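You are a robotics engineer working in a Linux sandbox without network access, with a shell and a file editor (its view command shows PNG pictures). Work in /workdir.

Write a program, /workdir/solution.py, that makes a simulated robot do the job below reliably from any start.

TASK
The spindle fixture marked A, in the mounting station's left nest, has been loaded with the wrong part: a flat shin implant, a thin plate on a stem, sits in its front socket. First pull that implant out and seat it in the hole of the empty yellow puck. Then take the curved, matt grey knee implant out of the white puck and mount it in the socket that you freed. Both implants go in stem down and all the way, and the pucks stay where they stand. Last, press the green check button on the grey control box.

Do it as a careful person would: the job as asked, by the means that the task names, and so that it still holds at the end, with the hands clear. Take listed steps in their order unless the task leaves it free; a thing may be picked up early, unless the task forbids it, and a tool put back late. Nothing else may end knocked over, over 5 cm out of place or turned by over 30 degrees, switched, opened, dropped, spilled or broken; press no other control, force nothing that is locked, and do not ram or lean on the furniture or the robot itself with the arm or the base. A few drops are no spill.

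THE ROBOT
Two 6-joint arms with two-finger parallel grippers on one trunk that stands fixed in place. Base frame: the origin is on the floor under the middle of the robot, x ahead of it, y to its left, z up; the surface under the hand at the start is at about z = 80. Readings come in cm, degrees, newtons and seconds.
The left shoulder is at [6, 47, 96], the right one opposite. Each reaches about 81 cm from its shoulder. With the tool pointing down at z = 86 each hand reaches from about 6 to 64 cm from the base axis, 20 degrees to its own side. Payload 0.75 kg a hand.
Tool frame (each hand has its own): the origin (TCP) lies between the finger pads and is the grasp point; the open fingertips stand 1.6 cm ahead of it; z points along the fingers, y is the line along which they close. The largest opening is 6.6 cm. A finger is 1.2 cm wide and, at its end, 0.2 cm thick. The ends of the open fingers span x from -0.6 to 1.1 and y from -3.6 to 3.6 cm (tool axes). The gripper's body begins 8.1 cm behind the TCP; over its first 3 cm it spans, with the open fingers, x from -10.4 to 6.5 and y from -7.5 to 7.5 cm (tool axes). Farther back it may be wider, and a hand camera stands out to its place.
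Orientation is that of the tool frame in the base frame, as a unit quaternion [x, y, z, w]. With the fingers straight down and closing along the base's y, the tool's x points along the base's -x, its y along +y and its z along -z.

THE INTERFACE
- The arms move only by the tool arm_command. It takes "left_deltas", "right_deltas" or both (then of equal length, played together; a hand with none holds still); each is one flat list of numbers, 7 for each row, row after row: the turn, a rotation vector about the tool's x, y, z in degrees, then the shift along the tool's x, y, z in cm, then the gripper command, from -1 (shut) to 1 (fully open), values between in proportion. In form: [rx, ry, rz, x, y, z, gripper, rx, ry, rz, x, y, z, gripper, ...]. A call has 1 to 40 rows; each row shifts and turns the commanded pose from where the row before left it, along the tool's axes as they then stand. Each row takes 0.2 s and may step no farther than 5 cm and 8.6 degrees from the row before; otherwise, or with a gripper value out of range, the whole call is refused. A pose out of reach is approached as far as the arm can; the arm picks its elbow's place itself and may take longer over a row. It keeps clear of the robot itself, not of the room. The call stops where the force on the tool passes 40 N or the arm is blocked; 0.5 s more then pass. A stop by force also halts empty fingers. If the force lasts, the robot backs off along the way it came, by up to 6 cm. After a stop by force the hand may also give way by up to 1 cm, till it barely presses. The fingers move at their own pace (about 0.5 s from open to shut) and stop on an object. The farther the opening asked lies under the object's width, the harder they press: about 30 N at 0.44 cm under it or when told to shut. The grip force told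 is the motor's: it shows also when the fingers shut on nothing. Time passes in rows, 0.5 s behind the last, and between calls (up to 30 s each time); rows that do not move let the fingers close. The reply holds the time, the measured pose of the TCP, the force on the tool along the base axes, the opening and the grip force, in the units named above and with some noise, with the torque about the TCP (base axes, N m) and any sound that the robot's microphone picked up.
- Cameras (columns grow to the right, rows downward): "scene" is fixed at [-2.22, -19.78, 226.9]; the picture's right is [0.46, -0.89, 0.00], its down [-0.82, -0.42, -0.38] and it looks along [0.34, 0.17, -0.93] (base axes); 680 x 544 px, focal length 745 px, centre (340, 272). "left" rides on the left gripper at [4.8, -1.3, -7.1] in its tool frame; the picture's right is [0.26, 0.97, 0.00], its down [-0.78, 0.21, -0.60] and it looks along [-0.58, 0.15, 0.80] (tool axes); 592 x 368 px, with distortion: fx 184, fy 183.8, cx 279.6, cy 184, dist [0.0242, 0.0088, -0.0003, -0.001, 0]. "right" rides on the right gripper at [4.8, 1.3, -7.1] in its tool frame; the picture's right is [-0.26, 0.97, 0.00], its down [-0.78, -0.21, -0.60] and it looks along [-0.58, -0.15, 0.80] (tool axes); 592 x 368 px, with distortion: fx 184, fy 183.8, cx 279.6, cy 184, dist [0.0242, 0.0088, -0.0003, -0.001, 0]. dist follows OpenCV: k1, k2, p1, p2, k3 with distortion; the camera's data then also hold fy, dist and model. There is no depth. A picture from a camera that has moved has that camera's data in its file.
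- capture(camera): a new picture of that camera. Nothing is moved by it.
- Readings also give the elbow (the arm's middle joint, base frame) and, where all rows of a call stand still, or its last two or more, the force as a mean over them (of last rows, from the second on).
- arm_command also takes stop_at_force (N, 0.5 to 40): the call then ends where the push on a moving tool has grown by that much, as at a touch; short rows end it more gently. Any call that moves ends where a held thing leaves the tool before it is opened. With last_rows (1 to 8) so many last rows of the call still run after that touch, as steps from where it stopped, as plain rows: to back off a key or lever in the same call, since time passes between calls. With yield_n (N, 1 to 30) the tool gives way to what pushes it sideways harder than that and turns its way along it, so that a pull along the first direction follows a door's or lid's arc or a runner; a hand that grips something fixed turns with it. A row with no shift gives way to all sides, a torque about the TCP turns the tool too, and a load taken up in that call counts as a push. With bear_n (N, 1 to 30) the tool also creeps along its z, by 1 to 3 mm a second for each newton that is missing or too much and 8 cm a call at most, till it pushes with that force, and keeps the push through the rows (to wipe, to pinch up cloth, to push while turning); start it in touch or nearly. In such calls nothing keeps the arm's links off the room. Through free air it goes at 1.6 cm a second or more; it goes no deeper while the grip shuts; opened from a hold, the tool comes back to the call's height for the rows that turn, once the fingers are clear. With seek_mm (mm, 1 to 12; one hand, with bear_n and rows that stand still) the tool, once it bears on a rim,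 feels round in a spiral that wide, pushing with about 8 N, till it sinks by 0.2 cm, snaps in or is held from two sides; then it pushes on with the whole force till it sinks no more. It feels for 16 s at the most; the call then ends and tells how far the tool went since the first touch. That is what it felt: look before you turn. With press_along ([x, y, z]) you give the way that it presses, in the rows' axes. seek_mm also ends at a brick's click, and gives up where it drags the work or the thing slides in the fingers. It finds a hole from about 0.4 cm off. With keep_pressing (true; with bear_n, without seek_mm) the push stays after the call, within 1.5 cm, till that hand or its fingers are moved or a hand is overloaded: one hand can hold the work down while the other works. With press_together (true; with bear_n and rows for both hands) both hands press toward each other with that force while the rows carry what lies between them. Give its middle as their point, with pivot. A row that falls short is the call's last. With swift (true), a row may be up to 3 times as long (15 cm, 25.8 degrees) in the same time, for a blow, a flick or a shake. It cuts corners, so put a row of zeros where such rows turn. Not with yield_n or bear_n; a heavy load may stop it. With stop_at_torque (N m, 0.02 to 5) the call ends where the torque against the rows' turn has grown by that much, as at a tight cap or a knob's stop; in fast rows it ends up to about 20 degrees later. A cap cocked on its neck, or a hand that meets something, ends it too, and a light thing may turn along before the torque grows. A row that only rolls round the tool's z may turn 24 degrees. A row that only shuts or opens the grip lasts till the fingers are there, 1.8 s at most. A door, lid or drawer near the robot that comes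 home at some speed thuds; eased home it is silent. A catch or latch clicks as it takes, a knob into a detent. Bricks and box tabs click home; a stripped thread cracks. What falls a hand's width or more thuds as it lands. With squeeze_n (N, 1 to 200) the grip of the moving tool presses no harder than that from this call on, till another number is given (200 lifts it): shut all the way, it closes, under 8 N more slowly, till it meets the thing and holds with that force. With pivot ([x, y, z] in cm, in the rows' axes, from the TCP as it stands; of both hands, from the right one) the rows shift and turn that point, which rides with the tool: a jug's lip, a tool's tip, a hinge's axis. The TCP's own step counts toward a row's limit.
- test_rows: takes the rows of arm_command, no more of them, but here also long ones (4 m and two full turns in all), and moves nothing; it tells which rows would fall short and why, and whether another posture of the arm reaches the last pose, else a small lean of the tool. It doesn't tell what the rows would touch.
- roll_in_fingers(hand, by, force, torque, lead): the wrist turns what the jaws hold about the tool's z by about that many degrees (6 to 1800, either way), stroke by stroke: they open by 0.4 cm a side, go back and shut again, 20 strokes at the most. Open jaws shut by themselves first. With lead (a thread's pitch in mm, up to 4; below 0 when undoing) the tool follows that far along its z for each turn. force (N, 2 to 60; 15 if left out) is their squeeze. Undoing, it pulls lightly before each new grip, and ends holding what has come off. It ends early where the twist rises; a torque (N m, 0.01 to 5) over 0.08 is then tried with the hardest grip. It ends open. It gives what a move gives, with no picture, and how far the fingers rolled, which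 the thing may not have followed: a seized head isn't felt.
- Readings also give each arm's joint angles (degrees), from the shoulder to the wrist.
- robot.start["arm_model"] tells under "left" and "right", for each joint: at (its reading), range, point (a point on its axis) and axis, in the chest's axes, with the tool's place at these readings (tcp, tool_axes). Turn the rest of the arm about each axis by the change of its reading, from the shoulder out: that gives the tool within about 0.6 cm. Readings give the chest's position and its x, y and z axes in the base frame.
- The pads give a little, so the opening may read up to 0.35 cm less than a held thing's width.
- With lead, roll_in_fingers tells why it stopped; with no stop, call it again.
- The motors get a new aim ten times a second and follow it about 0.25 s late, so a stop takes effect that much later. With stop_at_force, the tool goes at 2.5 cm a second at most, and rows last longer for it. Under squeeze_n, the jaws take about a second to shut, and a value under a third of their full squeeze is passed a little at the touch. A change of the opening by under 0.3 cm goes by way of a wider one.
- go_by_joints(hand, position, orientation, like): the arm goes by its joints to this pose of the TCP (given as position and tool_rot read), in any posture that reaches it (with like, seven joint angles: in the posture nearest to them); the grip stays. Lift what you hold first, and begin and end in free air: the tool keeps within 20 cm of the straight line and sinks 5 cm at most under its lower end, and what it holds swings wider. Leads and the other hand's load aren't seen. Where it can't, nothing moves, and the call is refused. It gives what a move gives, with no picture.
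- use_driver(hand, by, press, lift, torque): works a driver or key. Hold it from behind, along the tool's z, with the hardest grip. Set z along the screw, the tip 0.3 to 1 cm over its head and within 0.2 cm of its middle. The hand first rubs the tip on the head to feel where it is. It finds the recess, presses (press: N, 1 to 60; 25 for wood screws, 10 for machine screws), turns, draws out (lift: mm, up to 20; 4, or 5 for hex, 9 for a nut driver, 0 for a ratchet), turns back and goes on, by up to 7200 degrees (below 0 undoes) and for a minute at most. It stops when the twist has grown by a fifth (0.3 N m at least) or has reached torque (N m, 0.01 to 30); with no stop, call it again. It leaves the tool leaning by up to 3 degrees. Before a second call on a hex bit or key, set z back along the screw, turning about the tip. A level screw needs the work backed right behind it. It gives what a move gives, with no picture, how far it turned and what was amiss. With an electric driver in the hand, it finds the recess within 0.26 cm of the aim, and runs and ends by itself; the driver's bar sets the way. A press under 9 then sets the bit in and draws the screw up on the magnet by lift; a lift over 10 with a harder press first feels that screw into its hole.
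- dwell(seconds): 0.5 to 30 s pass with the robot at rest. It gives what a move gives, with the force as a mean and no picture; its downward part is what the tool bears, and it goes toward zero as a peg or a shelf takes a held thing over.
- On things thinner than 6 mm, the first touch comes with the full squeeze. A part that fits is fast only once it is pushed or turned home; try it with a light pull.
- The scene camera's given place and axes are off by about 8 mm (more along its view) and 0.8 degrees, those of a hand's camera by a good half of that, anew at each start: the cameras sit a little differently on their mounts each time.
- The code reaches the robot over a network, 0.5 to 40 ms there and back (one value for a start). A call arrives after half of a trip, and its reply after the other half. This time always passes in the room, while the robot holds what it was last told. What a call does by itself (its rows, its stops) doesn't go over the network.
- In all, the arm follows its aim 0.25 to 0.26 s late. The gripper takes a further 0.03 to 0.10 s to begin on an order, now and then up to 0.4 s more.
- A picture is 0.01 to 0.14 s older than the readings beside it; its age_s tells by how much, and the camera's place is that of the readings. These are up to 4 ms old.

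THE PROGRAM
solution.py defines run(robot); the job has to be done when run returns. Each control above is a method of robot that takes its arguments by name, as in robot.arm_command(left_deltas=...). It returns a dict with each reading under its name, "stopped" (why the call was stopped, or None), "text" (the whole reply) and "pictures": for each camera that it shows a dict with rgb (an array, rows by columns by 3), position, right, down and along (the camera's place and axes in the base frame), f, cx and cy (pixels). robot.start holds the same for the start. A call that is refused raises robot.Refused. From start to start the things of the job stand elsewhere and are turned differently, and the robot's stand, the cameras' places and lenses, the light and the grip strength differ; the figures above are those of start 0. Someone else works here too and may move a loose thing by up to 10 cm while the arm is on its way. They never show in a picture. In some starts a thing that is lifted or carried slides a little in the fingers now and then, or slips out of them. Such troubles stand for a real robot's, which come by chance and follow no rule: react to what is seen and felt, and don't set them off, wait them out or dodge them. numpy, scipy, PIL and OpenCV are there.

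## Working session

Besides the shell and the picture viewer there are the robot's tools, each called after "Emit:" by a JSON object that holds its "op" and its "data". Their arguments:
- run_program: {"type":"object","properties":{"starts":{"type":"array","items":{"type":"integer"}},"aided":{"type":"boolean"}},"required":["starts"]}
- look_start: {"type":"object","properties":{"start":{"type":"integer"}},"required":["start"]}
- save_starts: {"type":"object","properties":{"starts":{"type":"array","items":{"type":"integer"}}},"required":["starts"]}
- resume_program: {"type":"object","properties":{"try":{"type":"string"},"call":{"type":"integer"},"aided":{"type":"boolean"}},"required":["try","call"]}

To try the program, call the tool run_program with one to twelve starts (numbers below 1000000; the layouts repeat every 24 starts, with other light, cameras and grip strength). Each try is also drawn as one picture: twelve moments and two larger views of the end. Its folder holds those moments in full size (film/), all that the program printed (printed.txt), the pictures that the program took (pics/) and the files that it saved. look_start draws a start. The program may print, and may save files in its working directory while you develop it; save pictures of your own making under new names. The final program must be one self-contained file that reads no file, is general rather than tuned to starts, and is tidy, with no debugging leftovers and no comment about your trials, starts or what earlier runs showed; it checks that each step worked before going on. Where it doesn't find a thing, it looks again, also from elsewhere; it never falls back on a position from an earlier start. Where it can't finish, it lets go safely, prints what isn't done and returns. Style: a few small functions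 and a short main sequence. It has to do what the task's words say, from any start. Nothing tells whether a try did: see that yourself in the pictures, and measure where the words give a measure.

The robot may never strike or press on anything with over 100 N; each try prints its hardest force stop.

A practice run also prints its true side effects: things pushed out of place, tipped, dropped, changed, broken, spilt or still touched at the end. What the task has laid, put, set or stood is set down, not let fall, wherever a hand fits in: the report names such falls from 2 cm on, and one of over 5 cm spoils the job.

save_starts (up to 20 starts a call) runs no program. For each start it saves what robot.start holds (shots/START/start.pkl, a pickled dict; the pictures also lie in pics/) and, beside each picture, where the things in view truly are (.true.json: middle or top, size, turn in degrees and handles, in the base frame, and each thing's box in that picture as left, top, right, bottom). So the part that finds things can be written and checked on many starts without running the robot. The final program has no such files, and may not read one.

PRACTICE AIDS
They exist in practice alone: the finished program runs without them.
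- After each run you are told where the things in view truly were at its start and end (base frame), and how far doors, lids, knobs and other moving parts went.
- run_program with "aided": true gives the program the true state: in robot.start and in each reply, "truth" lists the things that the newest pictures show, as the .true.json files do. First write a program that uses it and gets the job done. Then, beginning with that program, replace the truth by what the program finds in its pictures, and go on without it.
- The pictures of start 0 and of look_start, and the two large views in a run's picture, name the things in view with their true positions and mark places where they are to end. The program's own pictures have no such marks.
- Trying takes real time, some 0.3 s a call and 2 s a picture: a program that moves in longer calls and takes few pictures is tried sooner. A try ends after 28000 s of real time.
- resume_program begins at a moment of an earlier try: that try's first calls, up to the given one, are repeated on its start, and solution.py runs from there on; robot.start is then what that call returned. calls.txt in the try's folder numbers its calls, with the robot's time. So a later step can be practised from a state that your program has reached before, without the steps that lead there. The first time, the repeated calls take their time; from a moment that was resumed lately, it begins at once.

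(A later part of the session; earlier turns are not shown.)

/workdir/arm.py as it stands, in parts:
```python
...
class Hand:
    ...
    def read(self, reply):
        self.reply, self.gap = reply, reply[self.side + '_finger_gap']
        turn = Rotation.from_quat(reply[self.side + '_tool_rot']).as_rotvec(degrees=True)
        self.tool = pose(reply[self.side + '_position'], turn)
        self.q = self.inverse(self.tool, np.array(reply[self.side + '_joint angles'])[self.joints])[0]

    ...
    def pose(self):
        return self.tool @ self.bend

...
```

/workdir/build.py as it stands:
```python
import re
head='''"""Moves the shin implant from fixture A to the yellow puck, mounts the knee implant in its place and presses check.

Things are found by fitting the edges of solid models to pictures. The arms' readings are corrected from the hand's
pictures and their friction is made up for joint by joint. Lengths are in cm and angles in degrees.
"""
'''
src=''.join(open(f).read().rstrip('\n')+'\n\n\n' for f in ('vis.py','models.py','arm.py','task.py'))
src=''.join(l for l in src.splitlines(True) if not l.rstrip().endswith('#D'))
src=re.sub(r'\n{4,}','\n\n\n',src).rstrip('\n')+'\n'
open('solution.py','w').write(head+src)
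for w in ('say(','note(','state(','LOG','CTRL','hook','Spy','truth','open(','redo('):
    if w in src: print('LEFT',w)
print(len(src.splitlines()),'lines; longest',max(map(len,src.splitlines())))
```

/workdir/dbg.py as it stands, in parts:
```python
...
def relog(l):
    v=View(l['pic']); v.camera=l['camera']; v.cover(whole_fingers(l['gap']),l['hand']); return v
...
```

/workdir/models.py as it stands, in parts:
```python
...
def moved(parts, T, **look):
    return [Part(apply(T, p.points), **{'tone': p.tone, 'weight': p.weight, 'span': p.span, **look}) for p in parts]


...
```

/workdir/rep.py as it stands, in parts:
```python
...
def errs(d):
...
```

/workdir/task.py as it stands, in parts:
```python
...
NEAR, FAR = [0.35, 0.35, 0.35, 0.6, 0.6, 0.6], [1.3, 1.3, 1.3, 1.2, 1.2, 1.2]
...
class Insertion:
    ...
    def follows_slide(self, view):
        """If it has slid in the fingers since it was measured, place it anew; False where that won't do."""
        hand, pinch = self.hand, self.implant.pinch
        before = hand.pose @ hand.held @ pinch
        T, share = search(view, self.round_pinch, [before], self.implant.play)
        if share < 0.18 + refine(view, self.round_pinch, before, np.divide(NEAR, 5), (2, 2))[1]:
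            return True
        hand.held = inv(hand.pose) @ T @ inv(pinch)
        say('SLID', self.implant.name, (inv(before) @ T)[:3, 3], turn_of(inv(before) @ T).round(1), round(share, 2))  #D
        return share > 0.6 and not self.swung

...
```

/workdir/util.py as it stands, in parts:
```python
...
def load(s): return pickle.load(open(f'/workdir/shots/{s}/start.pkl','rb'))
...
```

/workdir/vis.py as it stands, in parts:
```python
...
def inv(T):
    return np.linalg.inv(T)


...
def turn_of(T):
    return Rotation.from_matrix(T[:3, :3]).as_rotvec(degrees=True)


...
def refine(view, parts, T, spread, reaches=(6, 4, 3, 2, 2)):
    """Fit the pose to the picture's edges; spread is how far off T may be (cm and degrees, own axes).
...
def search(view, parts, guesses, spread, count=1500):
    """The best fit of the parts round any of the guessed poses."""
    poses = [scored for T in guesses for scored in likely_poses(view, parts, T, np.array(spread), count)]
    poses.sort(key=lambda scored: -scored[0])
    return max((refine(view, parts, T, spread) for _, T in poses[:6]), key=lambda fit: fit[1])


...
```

View /workdir/mine/a.png

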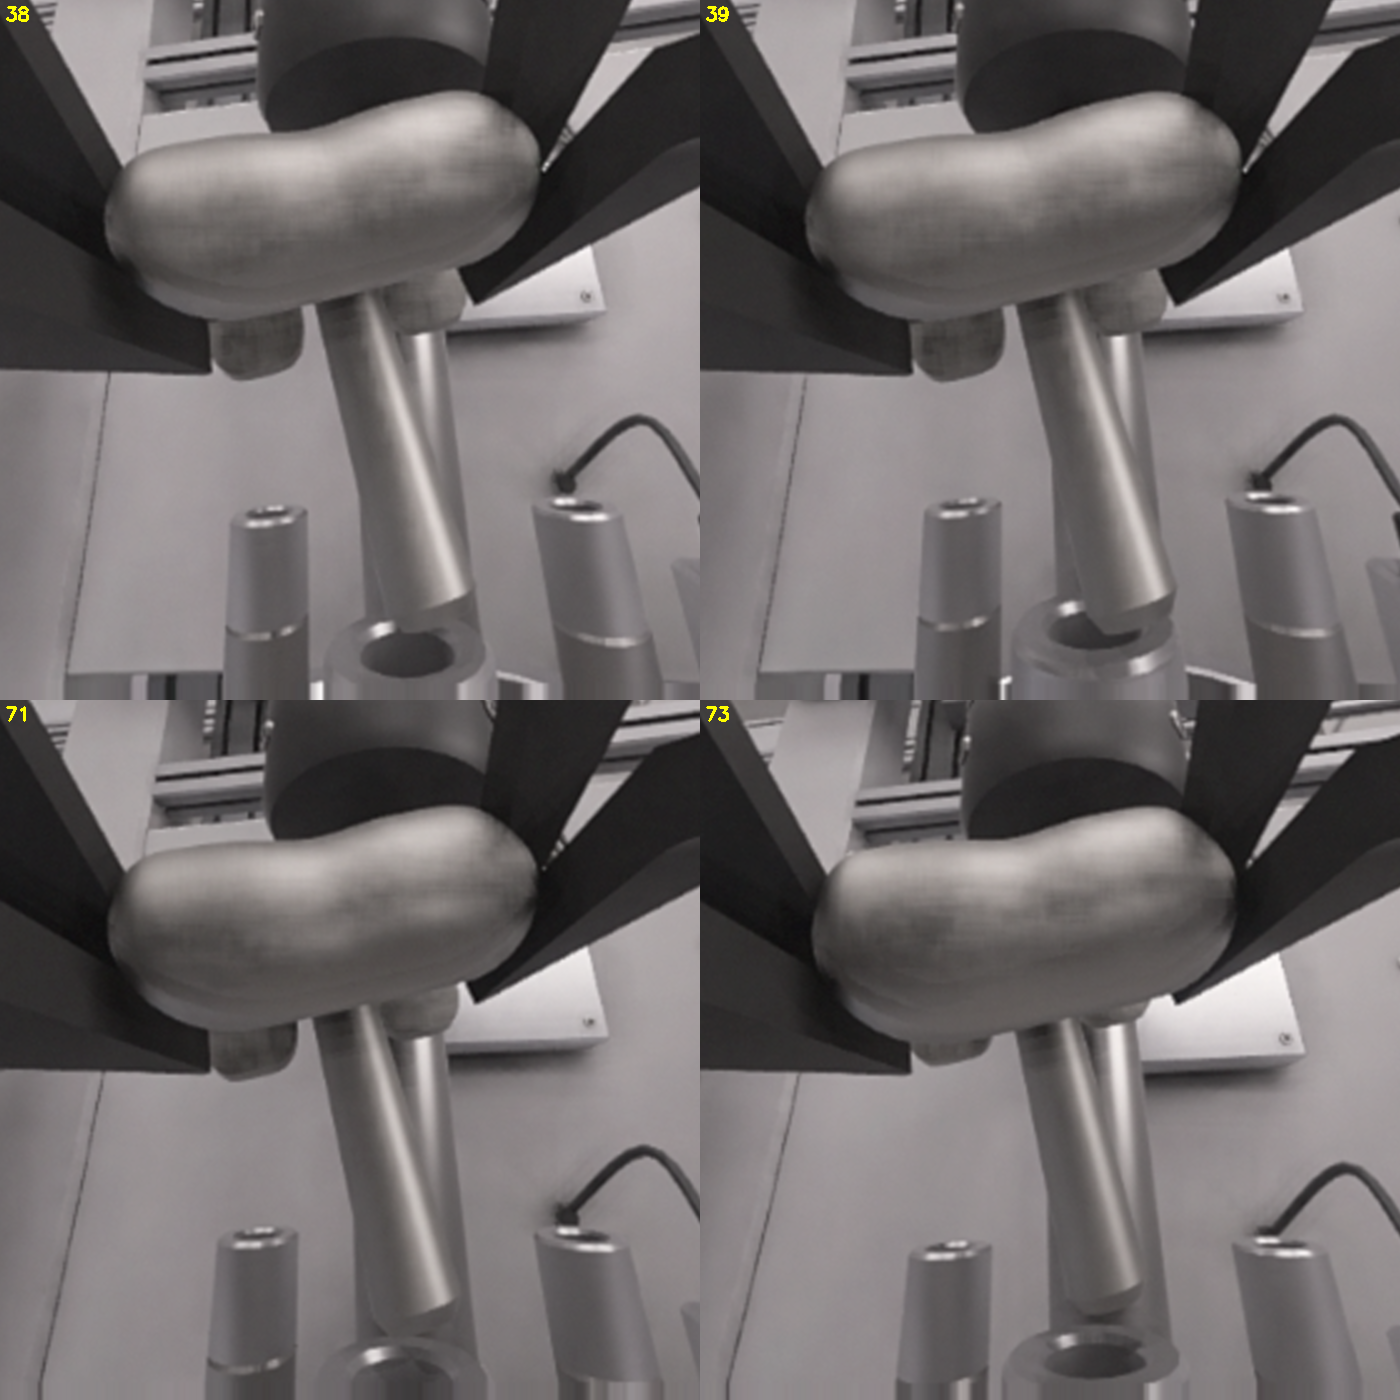

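```bash
cd /workdir; cat > t52.py <<'E'
from rep import *
exec(open('arm.py').read())
say=note=state=lambda *a:None
exec(open('task.py').read())
from multiprocessing import Pool
def one(d):
    L=pickle.load(open(d+'/log.pkl','rb')); out=[]
    for I,key in ((Knee,'knee'),(Shin,'shin')):
      for e in errs(d).get(key,[]):
        if e[3]<0.5: continue
        l=L[int(e[0])]; v=relog(l); before=l['tip']@I.pinch; parts=moved(I.parts,inv(I.pinch))
        s0=refine(v,parts,before,np.divide(NEAR,5),(2,2))[1]
        T1,s1=search(v,parts,[before],I.play,5000)
        T2,s2=max((refine(v,parts,before@pose(turn=[0,a,0]),I.play,(3,2,2)) for a in range(-6,19,3)),key=lambda f:f[1])
        f=lambda T:f"{((T@inv(I.pinch))[:3,3]-l['tip'][:3,3])} {turn_of(inv(before)@T)[1]:5.1f}"
        out.append(f"{key} {d[5:]:12} {int(e[0])} true err {-e[4:7]} tilt {e[7]:.0f} s0 {s0:.2f} | {s1-s0:5.2f} {f(T1)} | {s2-s0:5.2f} {f(T2)}")
    return out
with Pool(2) as p: print('\n'.join(sorted(sum(p.map(one,sorted(glob.glob('runs/06[47]_start*'))),[]))))
E
time python t52.py
```

```text
knee 064_start14  40 true err [-0.09 -0.03 -0.06] tilt 12 s0 0.74 |  0.03 [-0.04 -0.02 -0.  ]   0.4 |  0.02 [-0.04 -0.01 -0.  ]   0.4
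knee 064_start14  41 true err [-0.08  0.04 -0.15] tilt 12 s0 0.75 |  0.04 [-0.04 -0.01 -0.04]   0.7 |  0.04 [-0.03 -0.01 -0.04]   0.7
knee 064_start24  37 true err [-0.05 -0.   -0.14] tilt 12 s0 0.61 |  0.03 [-0.04 -0.    0.  ]   0.4 |  0.03 [-0.04 -0.    0.  ]   0.3
knee 064_start24  38 true err [-0.09 -0.05 -0.13] tilt 12 s0 0.64 |  0.04 [-0.09  0.   -0.04]   0.5 |  0.04 [-0.09 -0.   -0.04]   0.5
knee 064_start28  36 true err [-0.04  0.06 -0.18] tilt 12 s0 0.66 |  0.06 [-0.1  -0.   -0.04]   0.9 |  0.06 [-0.1   0.   -0.04]   0.9
knee 064_start28  37 true err [-0.06  0.02 -0.16] tilt 12 s0 0.71 |  0.07 [-0.1  -0.02 -0.03]   0.9 |  0.07 [-0.1  -0.02 -0.03]   0.8
knee 064_start28  38 true err [-0.08  0.02 -0.12] tilt 12 s0 0.67 | -0.12 [0.68 0.23 0.28]  -3.7 |  0.06 [-0.12 -0.03 -0.01]   0.9
knee 064_start29  38 true err [-0.04 -0.04 -0.17] tilt 12 s0 0.68 |  0.02 [-0.05 -0.03 -0.04]   0.3 |  0.03 [-0.06 -0.04 -0.04]   0.4
knee 064_start29  39 true err [-0.05 -0.08 -0.25] tilt 12 s0 0.72 |  0.06 [-0.08 -0.03 -0.08]   0.5 |  0.03 [-0.05 -0.03 -0.07]   0.3
knee 064_start32  43 true err [-0.1   0.02 -0.1 ] tilt 12 s0 0.73 |  0.01 [-0.06  0.01 -0.02]   0.3 |  0.01 [-0.06  0.01 -0.02]   0.3
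knee 064_start32  44 true err [-0.12  0.03 -0.15] tilt 12 s0 0.74 |  0.02 [-0.11 -0.01 -0.03]   0.4 |  0.02 [-0.11 -0.01 -0.03]   0.4
knee 064_start33  37 true err [-0.07  0.04 -0.16] tilt 12 s0 0.61 |  0.16 [-0.15  0.01 -0.07]   0.7 |  0.16 [-0.15  0.01 -0.07]   0.7
knee 064_start33  38 true err [-0.13  0.05 -0.14] tilt 12 s0 0.71 |  0.05 [-0.16  0.   -0.02]   0.7 |  0.05 [-0.16  0.   -0.02]   0.7
knee 064_start42  37 true err [-0.06  0.02 -0.11] tilt 12 s0 0.72 |  0.04 [-0.11  0.02 -0.02]   0.7 |  0.05 [-0.11  0.02 -0.02]   0.7
knee 064_start42  38 true err [-0.07 -0.01 -0.1 ] tilt 12 s0 0.71 |  0.06 [-0.11  0.   -0.01]   0.8 |  0.05 [-0.11 -0.   -0.01]   0.8
knee 064_start42  39 true err [-0.15 -0.06 -0.12] tilt 12 s0 0.67 |  0.07 [-0.14 -0.03 -0.  ]   1.0 |  0.07 [-0.13 -0.04 -0.  ]   0.9
knee 064_start73  54 true err [-0.06 -0.01 -0.1 ] tilt 12 s0 0.71 |  0.01 [-0.04 -0.02 -0.04]   0.1 |  0.02 [-0.04 -0.01 -0.04]   0.1
knee 064_start73  55 true err [-0.09 -0.07 -0.14] tilt 11 s0 0.72 |  0.01 [-0.02 -0.03 -0.03]   0.1 |  0.01 [-0.02 -0.03 -0.03]   0.1
knee 064_start85  36 true err [-0.07  0.   -0.05] tilt 12 s0 0.78 |  0.02 [-0.07 -0.01  0.  ]   0.5 |  0.02 [-0.07 -0.01  0.  ]   0.4
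knee 064_start85  37 true err [-0.11 -0.01 -0.06] tilt 12 s0 0.83 |  0.03 [-0.07 -0.01  0.02]   0.6 |  0.03 [-0.06 -0.01  0.02]   0.5
knee 067_start11  37 true err [-0.08 -0.06 -0.2 ] tilt 12 s0 0.74 |  0.01 [-0.06 -0.02 -0.06]   0.4 |  0.01 [-0.05 -0.02 -0.06]   0.4
knee 067_start11  38 true err [-0.1   0.01 -0.21] tilt 12 s0 0.79 |  0.02 [-0.04 -0.04 -0.05]   0.4 |  0.02 [-0.04 -0.04 -0.05]   0.4
knee 067_start18  36 true err [-0.05 -0.04 -0.08] tilt 12 s0 0.62 |  0.06 [-0.06  0.02 -0.04]  -0.1 |  0.07 [-0.06  0.   -0.04]  -0.0
knee 067_start18  37 true err [-0.07  0.01 -0.11] tilt 12 s0 0.63 |  0.04 [-0.09  0.03 -0.02]  -0.0 |  0.04 [-0.09  0.02 -0.02]  -0.1
knee 067_start22  37 true err [-0.03  0.02 -0.04] tilt 12 s0 0.69 |  0.04 [-0.08  0.01  0.01]   0.5 |  0.04 [-0.08 -0.    0.01]   0.5
knee 067_start22  38 true err [-0.09 -0.03 -0.13] tilt 12 s0 0.67 |  0.06 [-0.11 -0.03 -0.01]   0.6 |  0.06 [-0.11 -0.04 -0.01]   0.6
knee 067_start32  37 true err [-0.08 -0.03 -0.17] tilt 12 s0 0.67 |  0.04 [-0.05 -0.02 -0.04]   0.7 |  0.05 [-0.05 -0.02 -0.04]   0.7
knee 067_start32  38 true err [-0.06  0.04 -0.13] tilt 12 s0 0.72 |  0.05 [-0.05  0.   -0.05]   0.7 |  0.05 [-0.05  0.   -0.06]   0.7
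knee 067_start5   37 true err [-0.09  0.07 -0.06] tilt 12 s0 0.67 |  0.02 [-0.1  -0.01  0.01]   0.5 |  0.02 [-0.1  -0.01  0.01]   0.5
knee 067_start5   38 true err [-0.07  0.01 -0.06] tilt 12 s0 0.67 |  0.02 [-0.12 -0.04 -0.  ]   0.5 |  0.02 [-0.11 -0.03 -0.  ]   0.4
knee 067_start5   39 true err [-0.1  -0.01 -0.05] tilt 12 s0 0.71 |  0.04 [-0.09 -0.01  0.01]   0.7 |  0.04 [-0.09 -0.01  0.01]   0.7
knee 067_start72  38 true err [-0.56 -0.11 -0.34] tilt 18 s0 0.49 |  0.12 [0.21 0.03 0.28]   4.3 |  0.21 [-1.37 -0.33 -0.16]  12.7
knee 067_start72  39 true err [-0.63 -0.07 -0.41] tilt 18 s0 0.42 |  0.14 [-0.04 -0.23 -0.66]   6.4 |  0.33 [-1.37 -0.35 -0.19]  12.7
knee 067_start72  71 true err [-0.41 -0.02 -0.31] tilt 15 s0 0.43 |  0.35 [-0.95 -0.23 -0.13]   8.6 |  0.32 [-0.96 -0.23 -0.13]   8.6
knee 067_start72  72 true err [-0.73 -0.06 -0.59] tilt 12 s0 0.38 |  0.31 [-0.93 -0.23 -0.47]   3.1 |  0.23 [0.74 0.17 0.16]  -6.7
knee 067_start72  73 true err [ 0.01  0.01 -0.15] tilt 12 s0 0.75 |  0.00 [0.03 0.   0.01]   0.0 |  0.00 [0.03 0.01 0.01]  -0.0
knee 067_start73  37 true err [-0.03  0.03 -0.05] tilt 12 s0 0.62 |  0.02 [-0.03 -0.01  0.01]   0.4 |  0.03 [-0.03 -0.01  0.01]   0.4
knee 067_start73  38 true err [-0.04  0.   -0.14] tilt 12 s0 0.74 |  0.02 [-0.02 -0.02 -0.05]   0.5 |  0.03 [-0.02 -0.02 -0.05]   0.5
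knee 067_start85  36 true err [-0.02  0.02 -0.1 ] tilt 12 s0 0.77 |  0.01 [-0.02 -0.01 -0.02]   0.2 |  0.01 [-0.01 -0.01 -0.02]   0.2
knee 067_start85  37 true err [ 0.03 -0.05 -0.1 ] tilt 12 s0 0.70 | -0.10 [ 0.04  0.11 -0.15]   2.6 |  0.01 [-0.01 -0.01 -0.03]   0.2
shin 064_start14  18 true err [-0.16  0.07  0.05] tilt 11 s0 0.73 |  0.01 [-0.03  0.07  0.04]  -0.1 | -0.00 [-0.    0.05  0.02]   0.1
shin 064_start14  19 true err [-0.11 -0.07 -0.01] tilt 12 s0 0.70 |  0.07 [-0.03 -0.01  0.04]   0.1 |  0.04 [-0.   -0.02  0.02]   0.3
shin 064_start14  20 true err [-0.12 -0.01 -0.01] tilt 11 s0 0.72 |  0.01 [-0.02  0.03  0.01]   0.4 |  0.01 [-0.02  0.03  0.01]   0.1
shin 064_start24  17 true err [-0.23 -0.14 -0.  ] tilt 11 s0 0.63 |  0.01 [ 0.01 -0.04 -0.04]   0.4 |  0.01 [-0.02 -0.03 -0.01]  -0.0
shin 064_start24  18 true err [-0.2  -0.1   0.06] tilt 11 s0 0.66 |  0.01 [-0.07 -0.01  0.04]  -0.0 | -0.02 [-0.05 -0.01  0.02]   0.0
shin 064_start28  17 true err [-0.15 -0.08  0.02] tilt 11 s0 0.65 | -0.09 [ 0.11 -0.03 -0.07]   1.2 | -0.01 [-0.02 -0.01  0.02]   0.0
shin 064_start28  18 true err [-0.23  0.02  0.03] tilt 11 s0 0.65 |  0.02 [0.02 0.05 0.02]   0.2 | -0.01 [-0.02  0.05  0.03]   0.2
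shin 064_start29  17 true err [-0.09 -0.05  0.07] tilt 11 s0 0.67 | -0.03 [ 0.11  0.   -0.01]   0.5 |  0.01 [0.03 0.01 0.04]   0.0
shin 064_start29  18 true err [-0.15 -0.15  0.06] tilt 11 s0 0.71 | -0.01 [-0.06 -0.01  0.07]  -1.2 |  0.01 [ 0.   -0.01  0.02]  -0.1
shin 064_start29  19 true err [-0.15 -0.09  0.01] tilt 10 s0 0.67 |  0.00 [ 0.02 -0.05  0.01]   0.3 |  0.01 [-0.   -0.03  0.03]  -0.2
shin 064_start32  23 true err [-0.06  0.01  0.04] tilt 11 s0 0.69 |  0.02 [ 0.01 -0.01  0.01]   0.7 | -0.00 [-0.01  0.    0.03]   0.0
shin 064_start32  24 true err [-0.08 -0.07  0.05] tilt 12 s0 0.71 |  0.04 [-0.04 -0.04  0.04]  -0.1 |  0.01 [-0.03 -0.05  0.02]   0.1
shin 064_start33  18 true err [-0.16 -0.06  0.03] tilt 11 s0 0.52 |  0.02 [-0.03 -0.    0.03]  -1.1 |  0.05 [ 0.16 -0.14  0.03]  -2.8
shin 064_start33  19 true err [-0.09 -0.05  0.01] tilt 11 s0 0.62 |  0.01 [-0.05  0.02  0.04]  -1.1 |  0.02 [-0.01  0.01  0.01]   0.1
shin 064_start42  18 true err [-0.19 -0.08  0.04] tilt 10 s0 0.61 | -0.00 [ 0.06 -0.03 -0.05]   0.5 |  0.02 [ 0.23 -0.07  0.03]  -2.9
shin 064_start42  19 true err [-0.25 -0.15  0.04] tilt 11 s0 0.69 |  0.00 [-0.08  0.01  0.03]  -0.4 |  0.02 [-0.02 -0.01 -0.01]   0.1
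shin 064_start72  23 true err [-0.13 -0.05  0.  ] tilt 13 s0 0.67 |  0.02 [-0.07 -0.06  0.05]  -0.7 |  0.03 [-0.04 -0.06  0.02]  -0.0
shin 064_start72  24 true err [-0.08 -0.09 -0.  ] tilt 12 s0 0.74 | -0.02 [-0.02 -0.01 -0.01]   0.2 |  0.00 [-0.03  0.    0.01]   0.0
shin 064_start73  17 true err [-0.04  0.    0.02] tilt 11 s0 0.66 |  0.03 [ 0.05 -0.05 -0.01]   0.1 |  0.01 [ 0.04 -0.04  0.  ]  -0.2
shin 064_start73  18 true err [-0.01 -0.07 -0.  ] tilt 12 s0 0.71 | -0.00 [-0.02 -0.    0.01]   0.3 |  0.00 [ 0.02 -0.   -0.01]   0.0
shin 064_start85  17 true err [-0.22 -0.04  0.01] tilt 10 s0 0.78 |  0.01 [-0.08  0.04  0.01]  -0.3 | -0.01 [-0.04  0.04 -0.  ]   0.0
shin 064_start85  18 true err [-0.19 -0.05 -0.02] tilt 11 s0 0.82 |  0.01 [-0.05  0.03 -0.02]   0.4 | -0.00 [-0.03  0.03 -0.02]   0.0
shin 067_start11  17 true err [-0.04 -0.    0.03] tilt 10 s0 0.69 |  0.05 [ 0.08  0.   -0.  ]   0.8 |  0.04 [0.08 0.   0.01]   0.1
shin 067_start11  18 true err [-0.07  0.   -0.05] tilt 11 s0 0.78 | -0.01 [-0.01  0.01 -0.01]   0.6 |  0.01 [-0.01  0.01  0.  ]   0.1
shin 067_start18  17 true err [-0.08  0.03 -0.02] tilt 12 s0 0.53 |  0.01 [-0.02 -0.01  0.04]   0.9 | -0.00 [ 0.01 -0.03  0.02]   0.1
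shin 067_start18  18 true err [-0.07  0.01  0.07] tilt 12 s0 0.58 |  0.02 [-0.    0.02  0.08]   0.3 |  0.01 [0.01 0.01 0.06]   0.0
shin 067_start22  17 true err [-0.22 -0.14  0.04] tilt 11 s0 0.61 |  0.02 [-0.03  0.    0.04]  -0.5 | -0.01 [-0.   -0.01  0.01]  -0.0
shin 067_start22  18 true err [-0.21 -0.16  0.03] tilt 11 s0 0.62 |  0.05 [-0.14  0.05  0.03]  -0.4 |  0.02 [-0.02  0.03 -0.01]   0.2
shin 067_start32  17 true err [-0.    0.03  0.06] tilt 11 s0 0.70 |  0.04 [0.01 0.01 0.05]  -0.2 |  0.02 [0.05 0.01 0.03]   0.0
shin 067_start32  18 true err [ 0.01  0.01 -0.04] tilt 11 s0 0.66 |  0.01 [-0.02 -0.    0.03]   0.3 |  0.02 [-0.03  0.    0.01]  -0.1
shin 067_start5   17 true err [-0.14 -0.07  0.07] tilt 11 s0 0.56 |  0.02 [-0.    0.05  0.03]   0.8 | -0.00 [-0.01  0.03  0.03]   0.1
shin 067_start5   18 true err [-0.07 -0.14  0.04] tilt 11 s0 0.55 |  0.02 [-0.07 -0.02  0.05]  -0.8 |  0.02 [-0.05 -0.03  0.02]   0.0
shin 067_start72  17 true err [ 0.17  0.07 -0.19] tilt 12 s0 0.70 | -0.02 [-0.03 -0.01  0.  ]   0.2 |  0.01 [-0.04  0.    0.02]  -0.1
shin 067_start72  18 true err [-0.16 -0.04  0.07] tilt 11 s0 0.74 | -0.01 [-0.05 -0.    0.02]   0.1 |  0.01 [-0.05  0.    0.03]   0.1
shin 067_start72  19 true err [-0.11 -0.05 -0.03] tilt 11 s0 0.74 | -0.02 [-0.03  0.01  0.02]  -0.8 | -0.01 [-0.04  0.01  0.01]   0.1
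shin 067_start73  17 true err [-0.08  0.04 -0.07] tilt 11 s0 0.66 |  0.01 [ 0.05 -0.01 -0.04]  -0.2 | -0.00 [ 0.01 -0.01 -0.02]  -0.0
shin 067_start73  18 true err [-0.   -0.01  0.02] tilt 12 s0 0.70 | -0.00 [-0.03 -0.02  0.  ]   0.4 |  0.00 [-0.02 -0.01  0.01]   0.0
shin 067_start85  17 true err [-0.05 -0.04 -0.05] tilt 11 s0 0.74 |  0.04 [ 0.03 -0.03 -0.05]   1.1 |  0.01 [-0.02 -0.01 -0.01]  -0.0
shin 067_start85  18 true err [-0.05 -0.03 -0.04] tilt 12 s0 0.77 |  0.02 [ 0.05 -0.05 -0.07]   1.0 |  0.01 [-0.03 -0.02 -0.  ]   0.1
real	0m19.805s
user	0m33.749s
sys	0m2.755s
```

```bash
cd /workdir; python - <<'E'
s=open('task.py').read()
def sub(a,b):
    global s
    assert s.count(a)==1,a
    s=s.replace(a,b)
sub("""        hand, pinch = self.hand, self.implant.pinch
        before = hand.pose @ hand.held @ pinch
        T, share = search(view, self.round_pinch, [before], self.implant.play)
        if share < 0.18 + refine(view, self.round_pinch, before, np.divide(NEAR, 5), (2, 2))[1]:
""","""        hand, parts, pinch, play = self.hand, self.round_pinch, self.implant.pinch, self.implant.play
        before = hand.pose @ hand.held @ pinch
        fits = [refine(view, parts, before @ pose(turn=[0, swing, 0]), play, (3, 2, 2)) for swing in range(-6, 19, 3)]
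        T, share = max(*fits, search(view, parts, [before], play, 5000), key=lambda fit: fit[1])
        if share < 0.18 + refine(view, parts, before, np.divide(NEAR, 5), (2, 2))[1]:
""")
open('task.py','w').write(s)
E
python build.py; python -m pyflakes solution.py 2>&1 | head; python -c "import ast;ast.parse(open('solution.py').read())"; cp solution.py sol_final_v4.py; cp task.py task_v61.py; diff cand_v4.py solution.py
```

```text
1008 lines; longest 120
python3.13: No module named pyflakes
799c799
<         hand, pinch = self.hand, self.implant.pinch
---
>         hand, parts, pinch, play = self.hand, self.round_pinch, self.implant.pinch, self.implant.play
801,802c801,803
<         T, share = search(view, self.round_pinch, [before], self.implant.play)
<         if share < 0.18 + refine(view, self.round_pinch, before, np.divide(NEAR, 5), (2, 2))[1]:
---
>         fits = [refine(view, parts, before @ pose(turn=[0, swing, 0]), play, (3, 2, 2)) for swing in range(-6, 19, 3)]
>         T, share = max(*fits, search(view, parts, [before], play, 5000), key=lambda fit: fit[1])
>         if share < 0.18 + refine(view, parts, before, np.divide(NEAR, 5), (2, 2))[1]:
```

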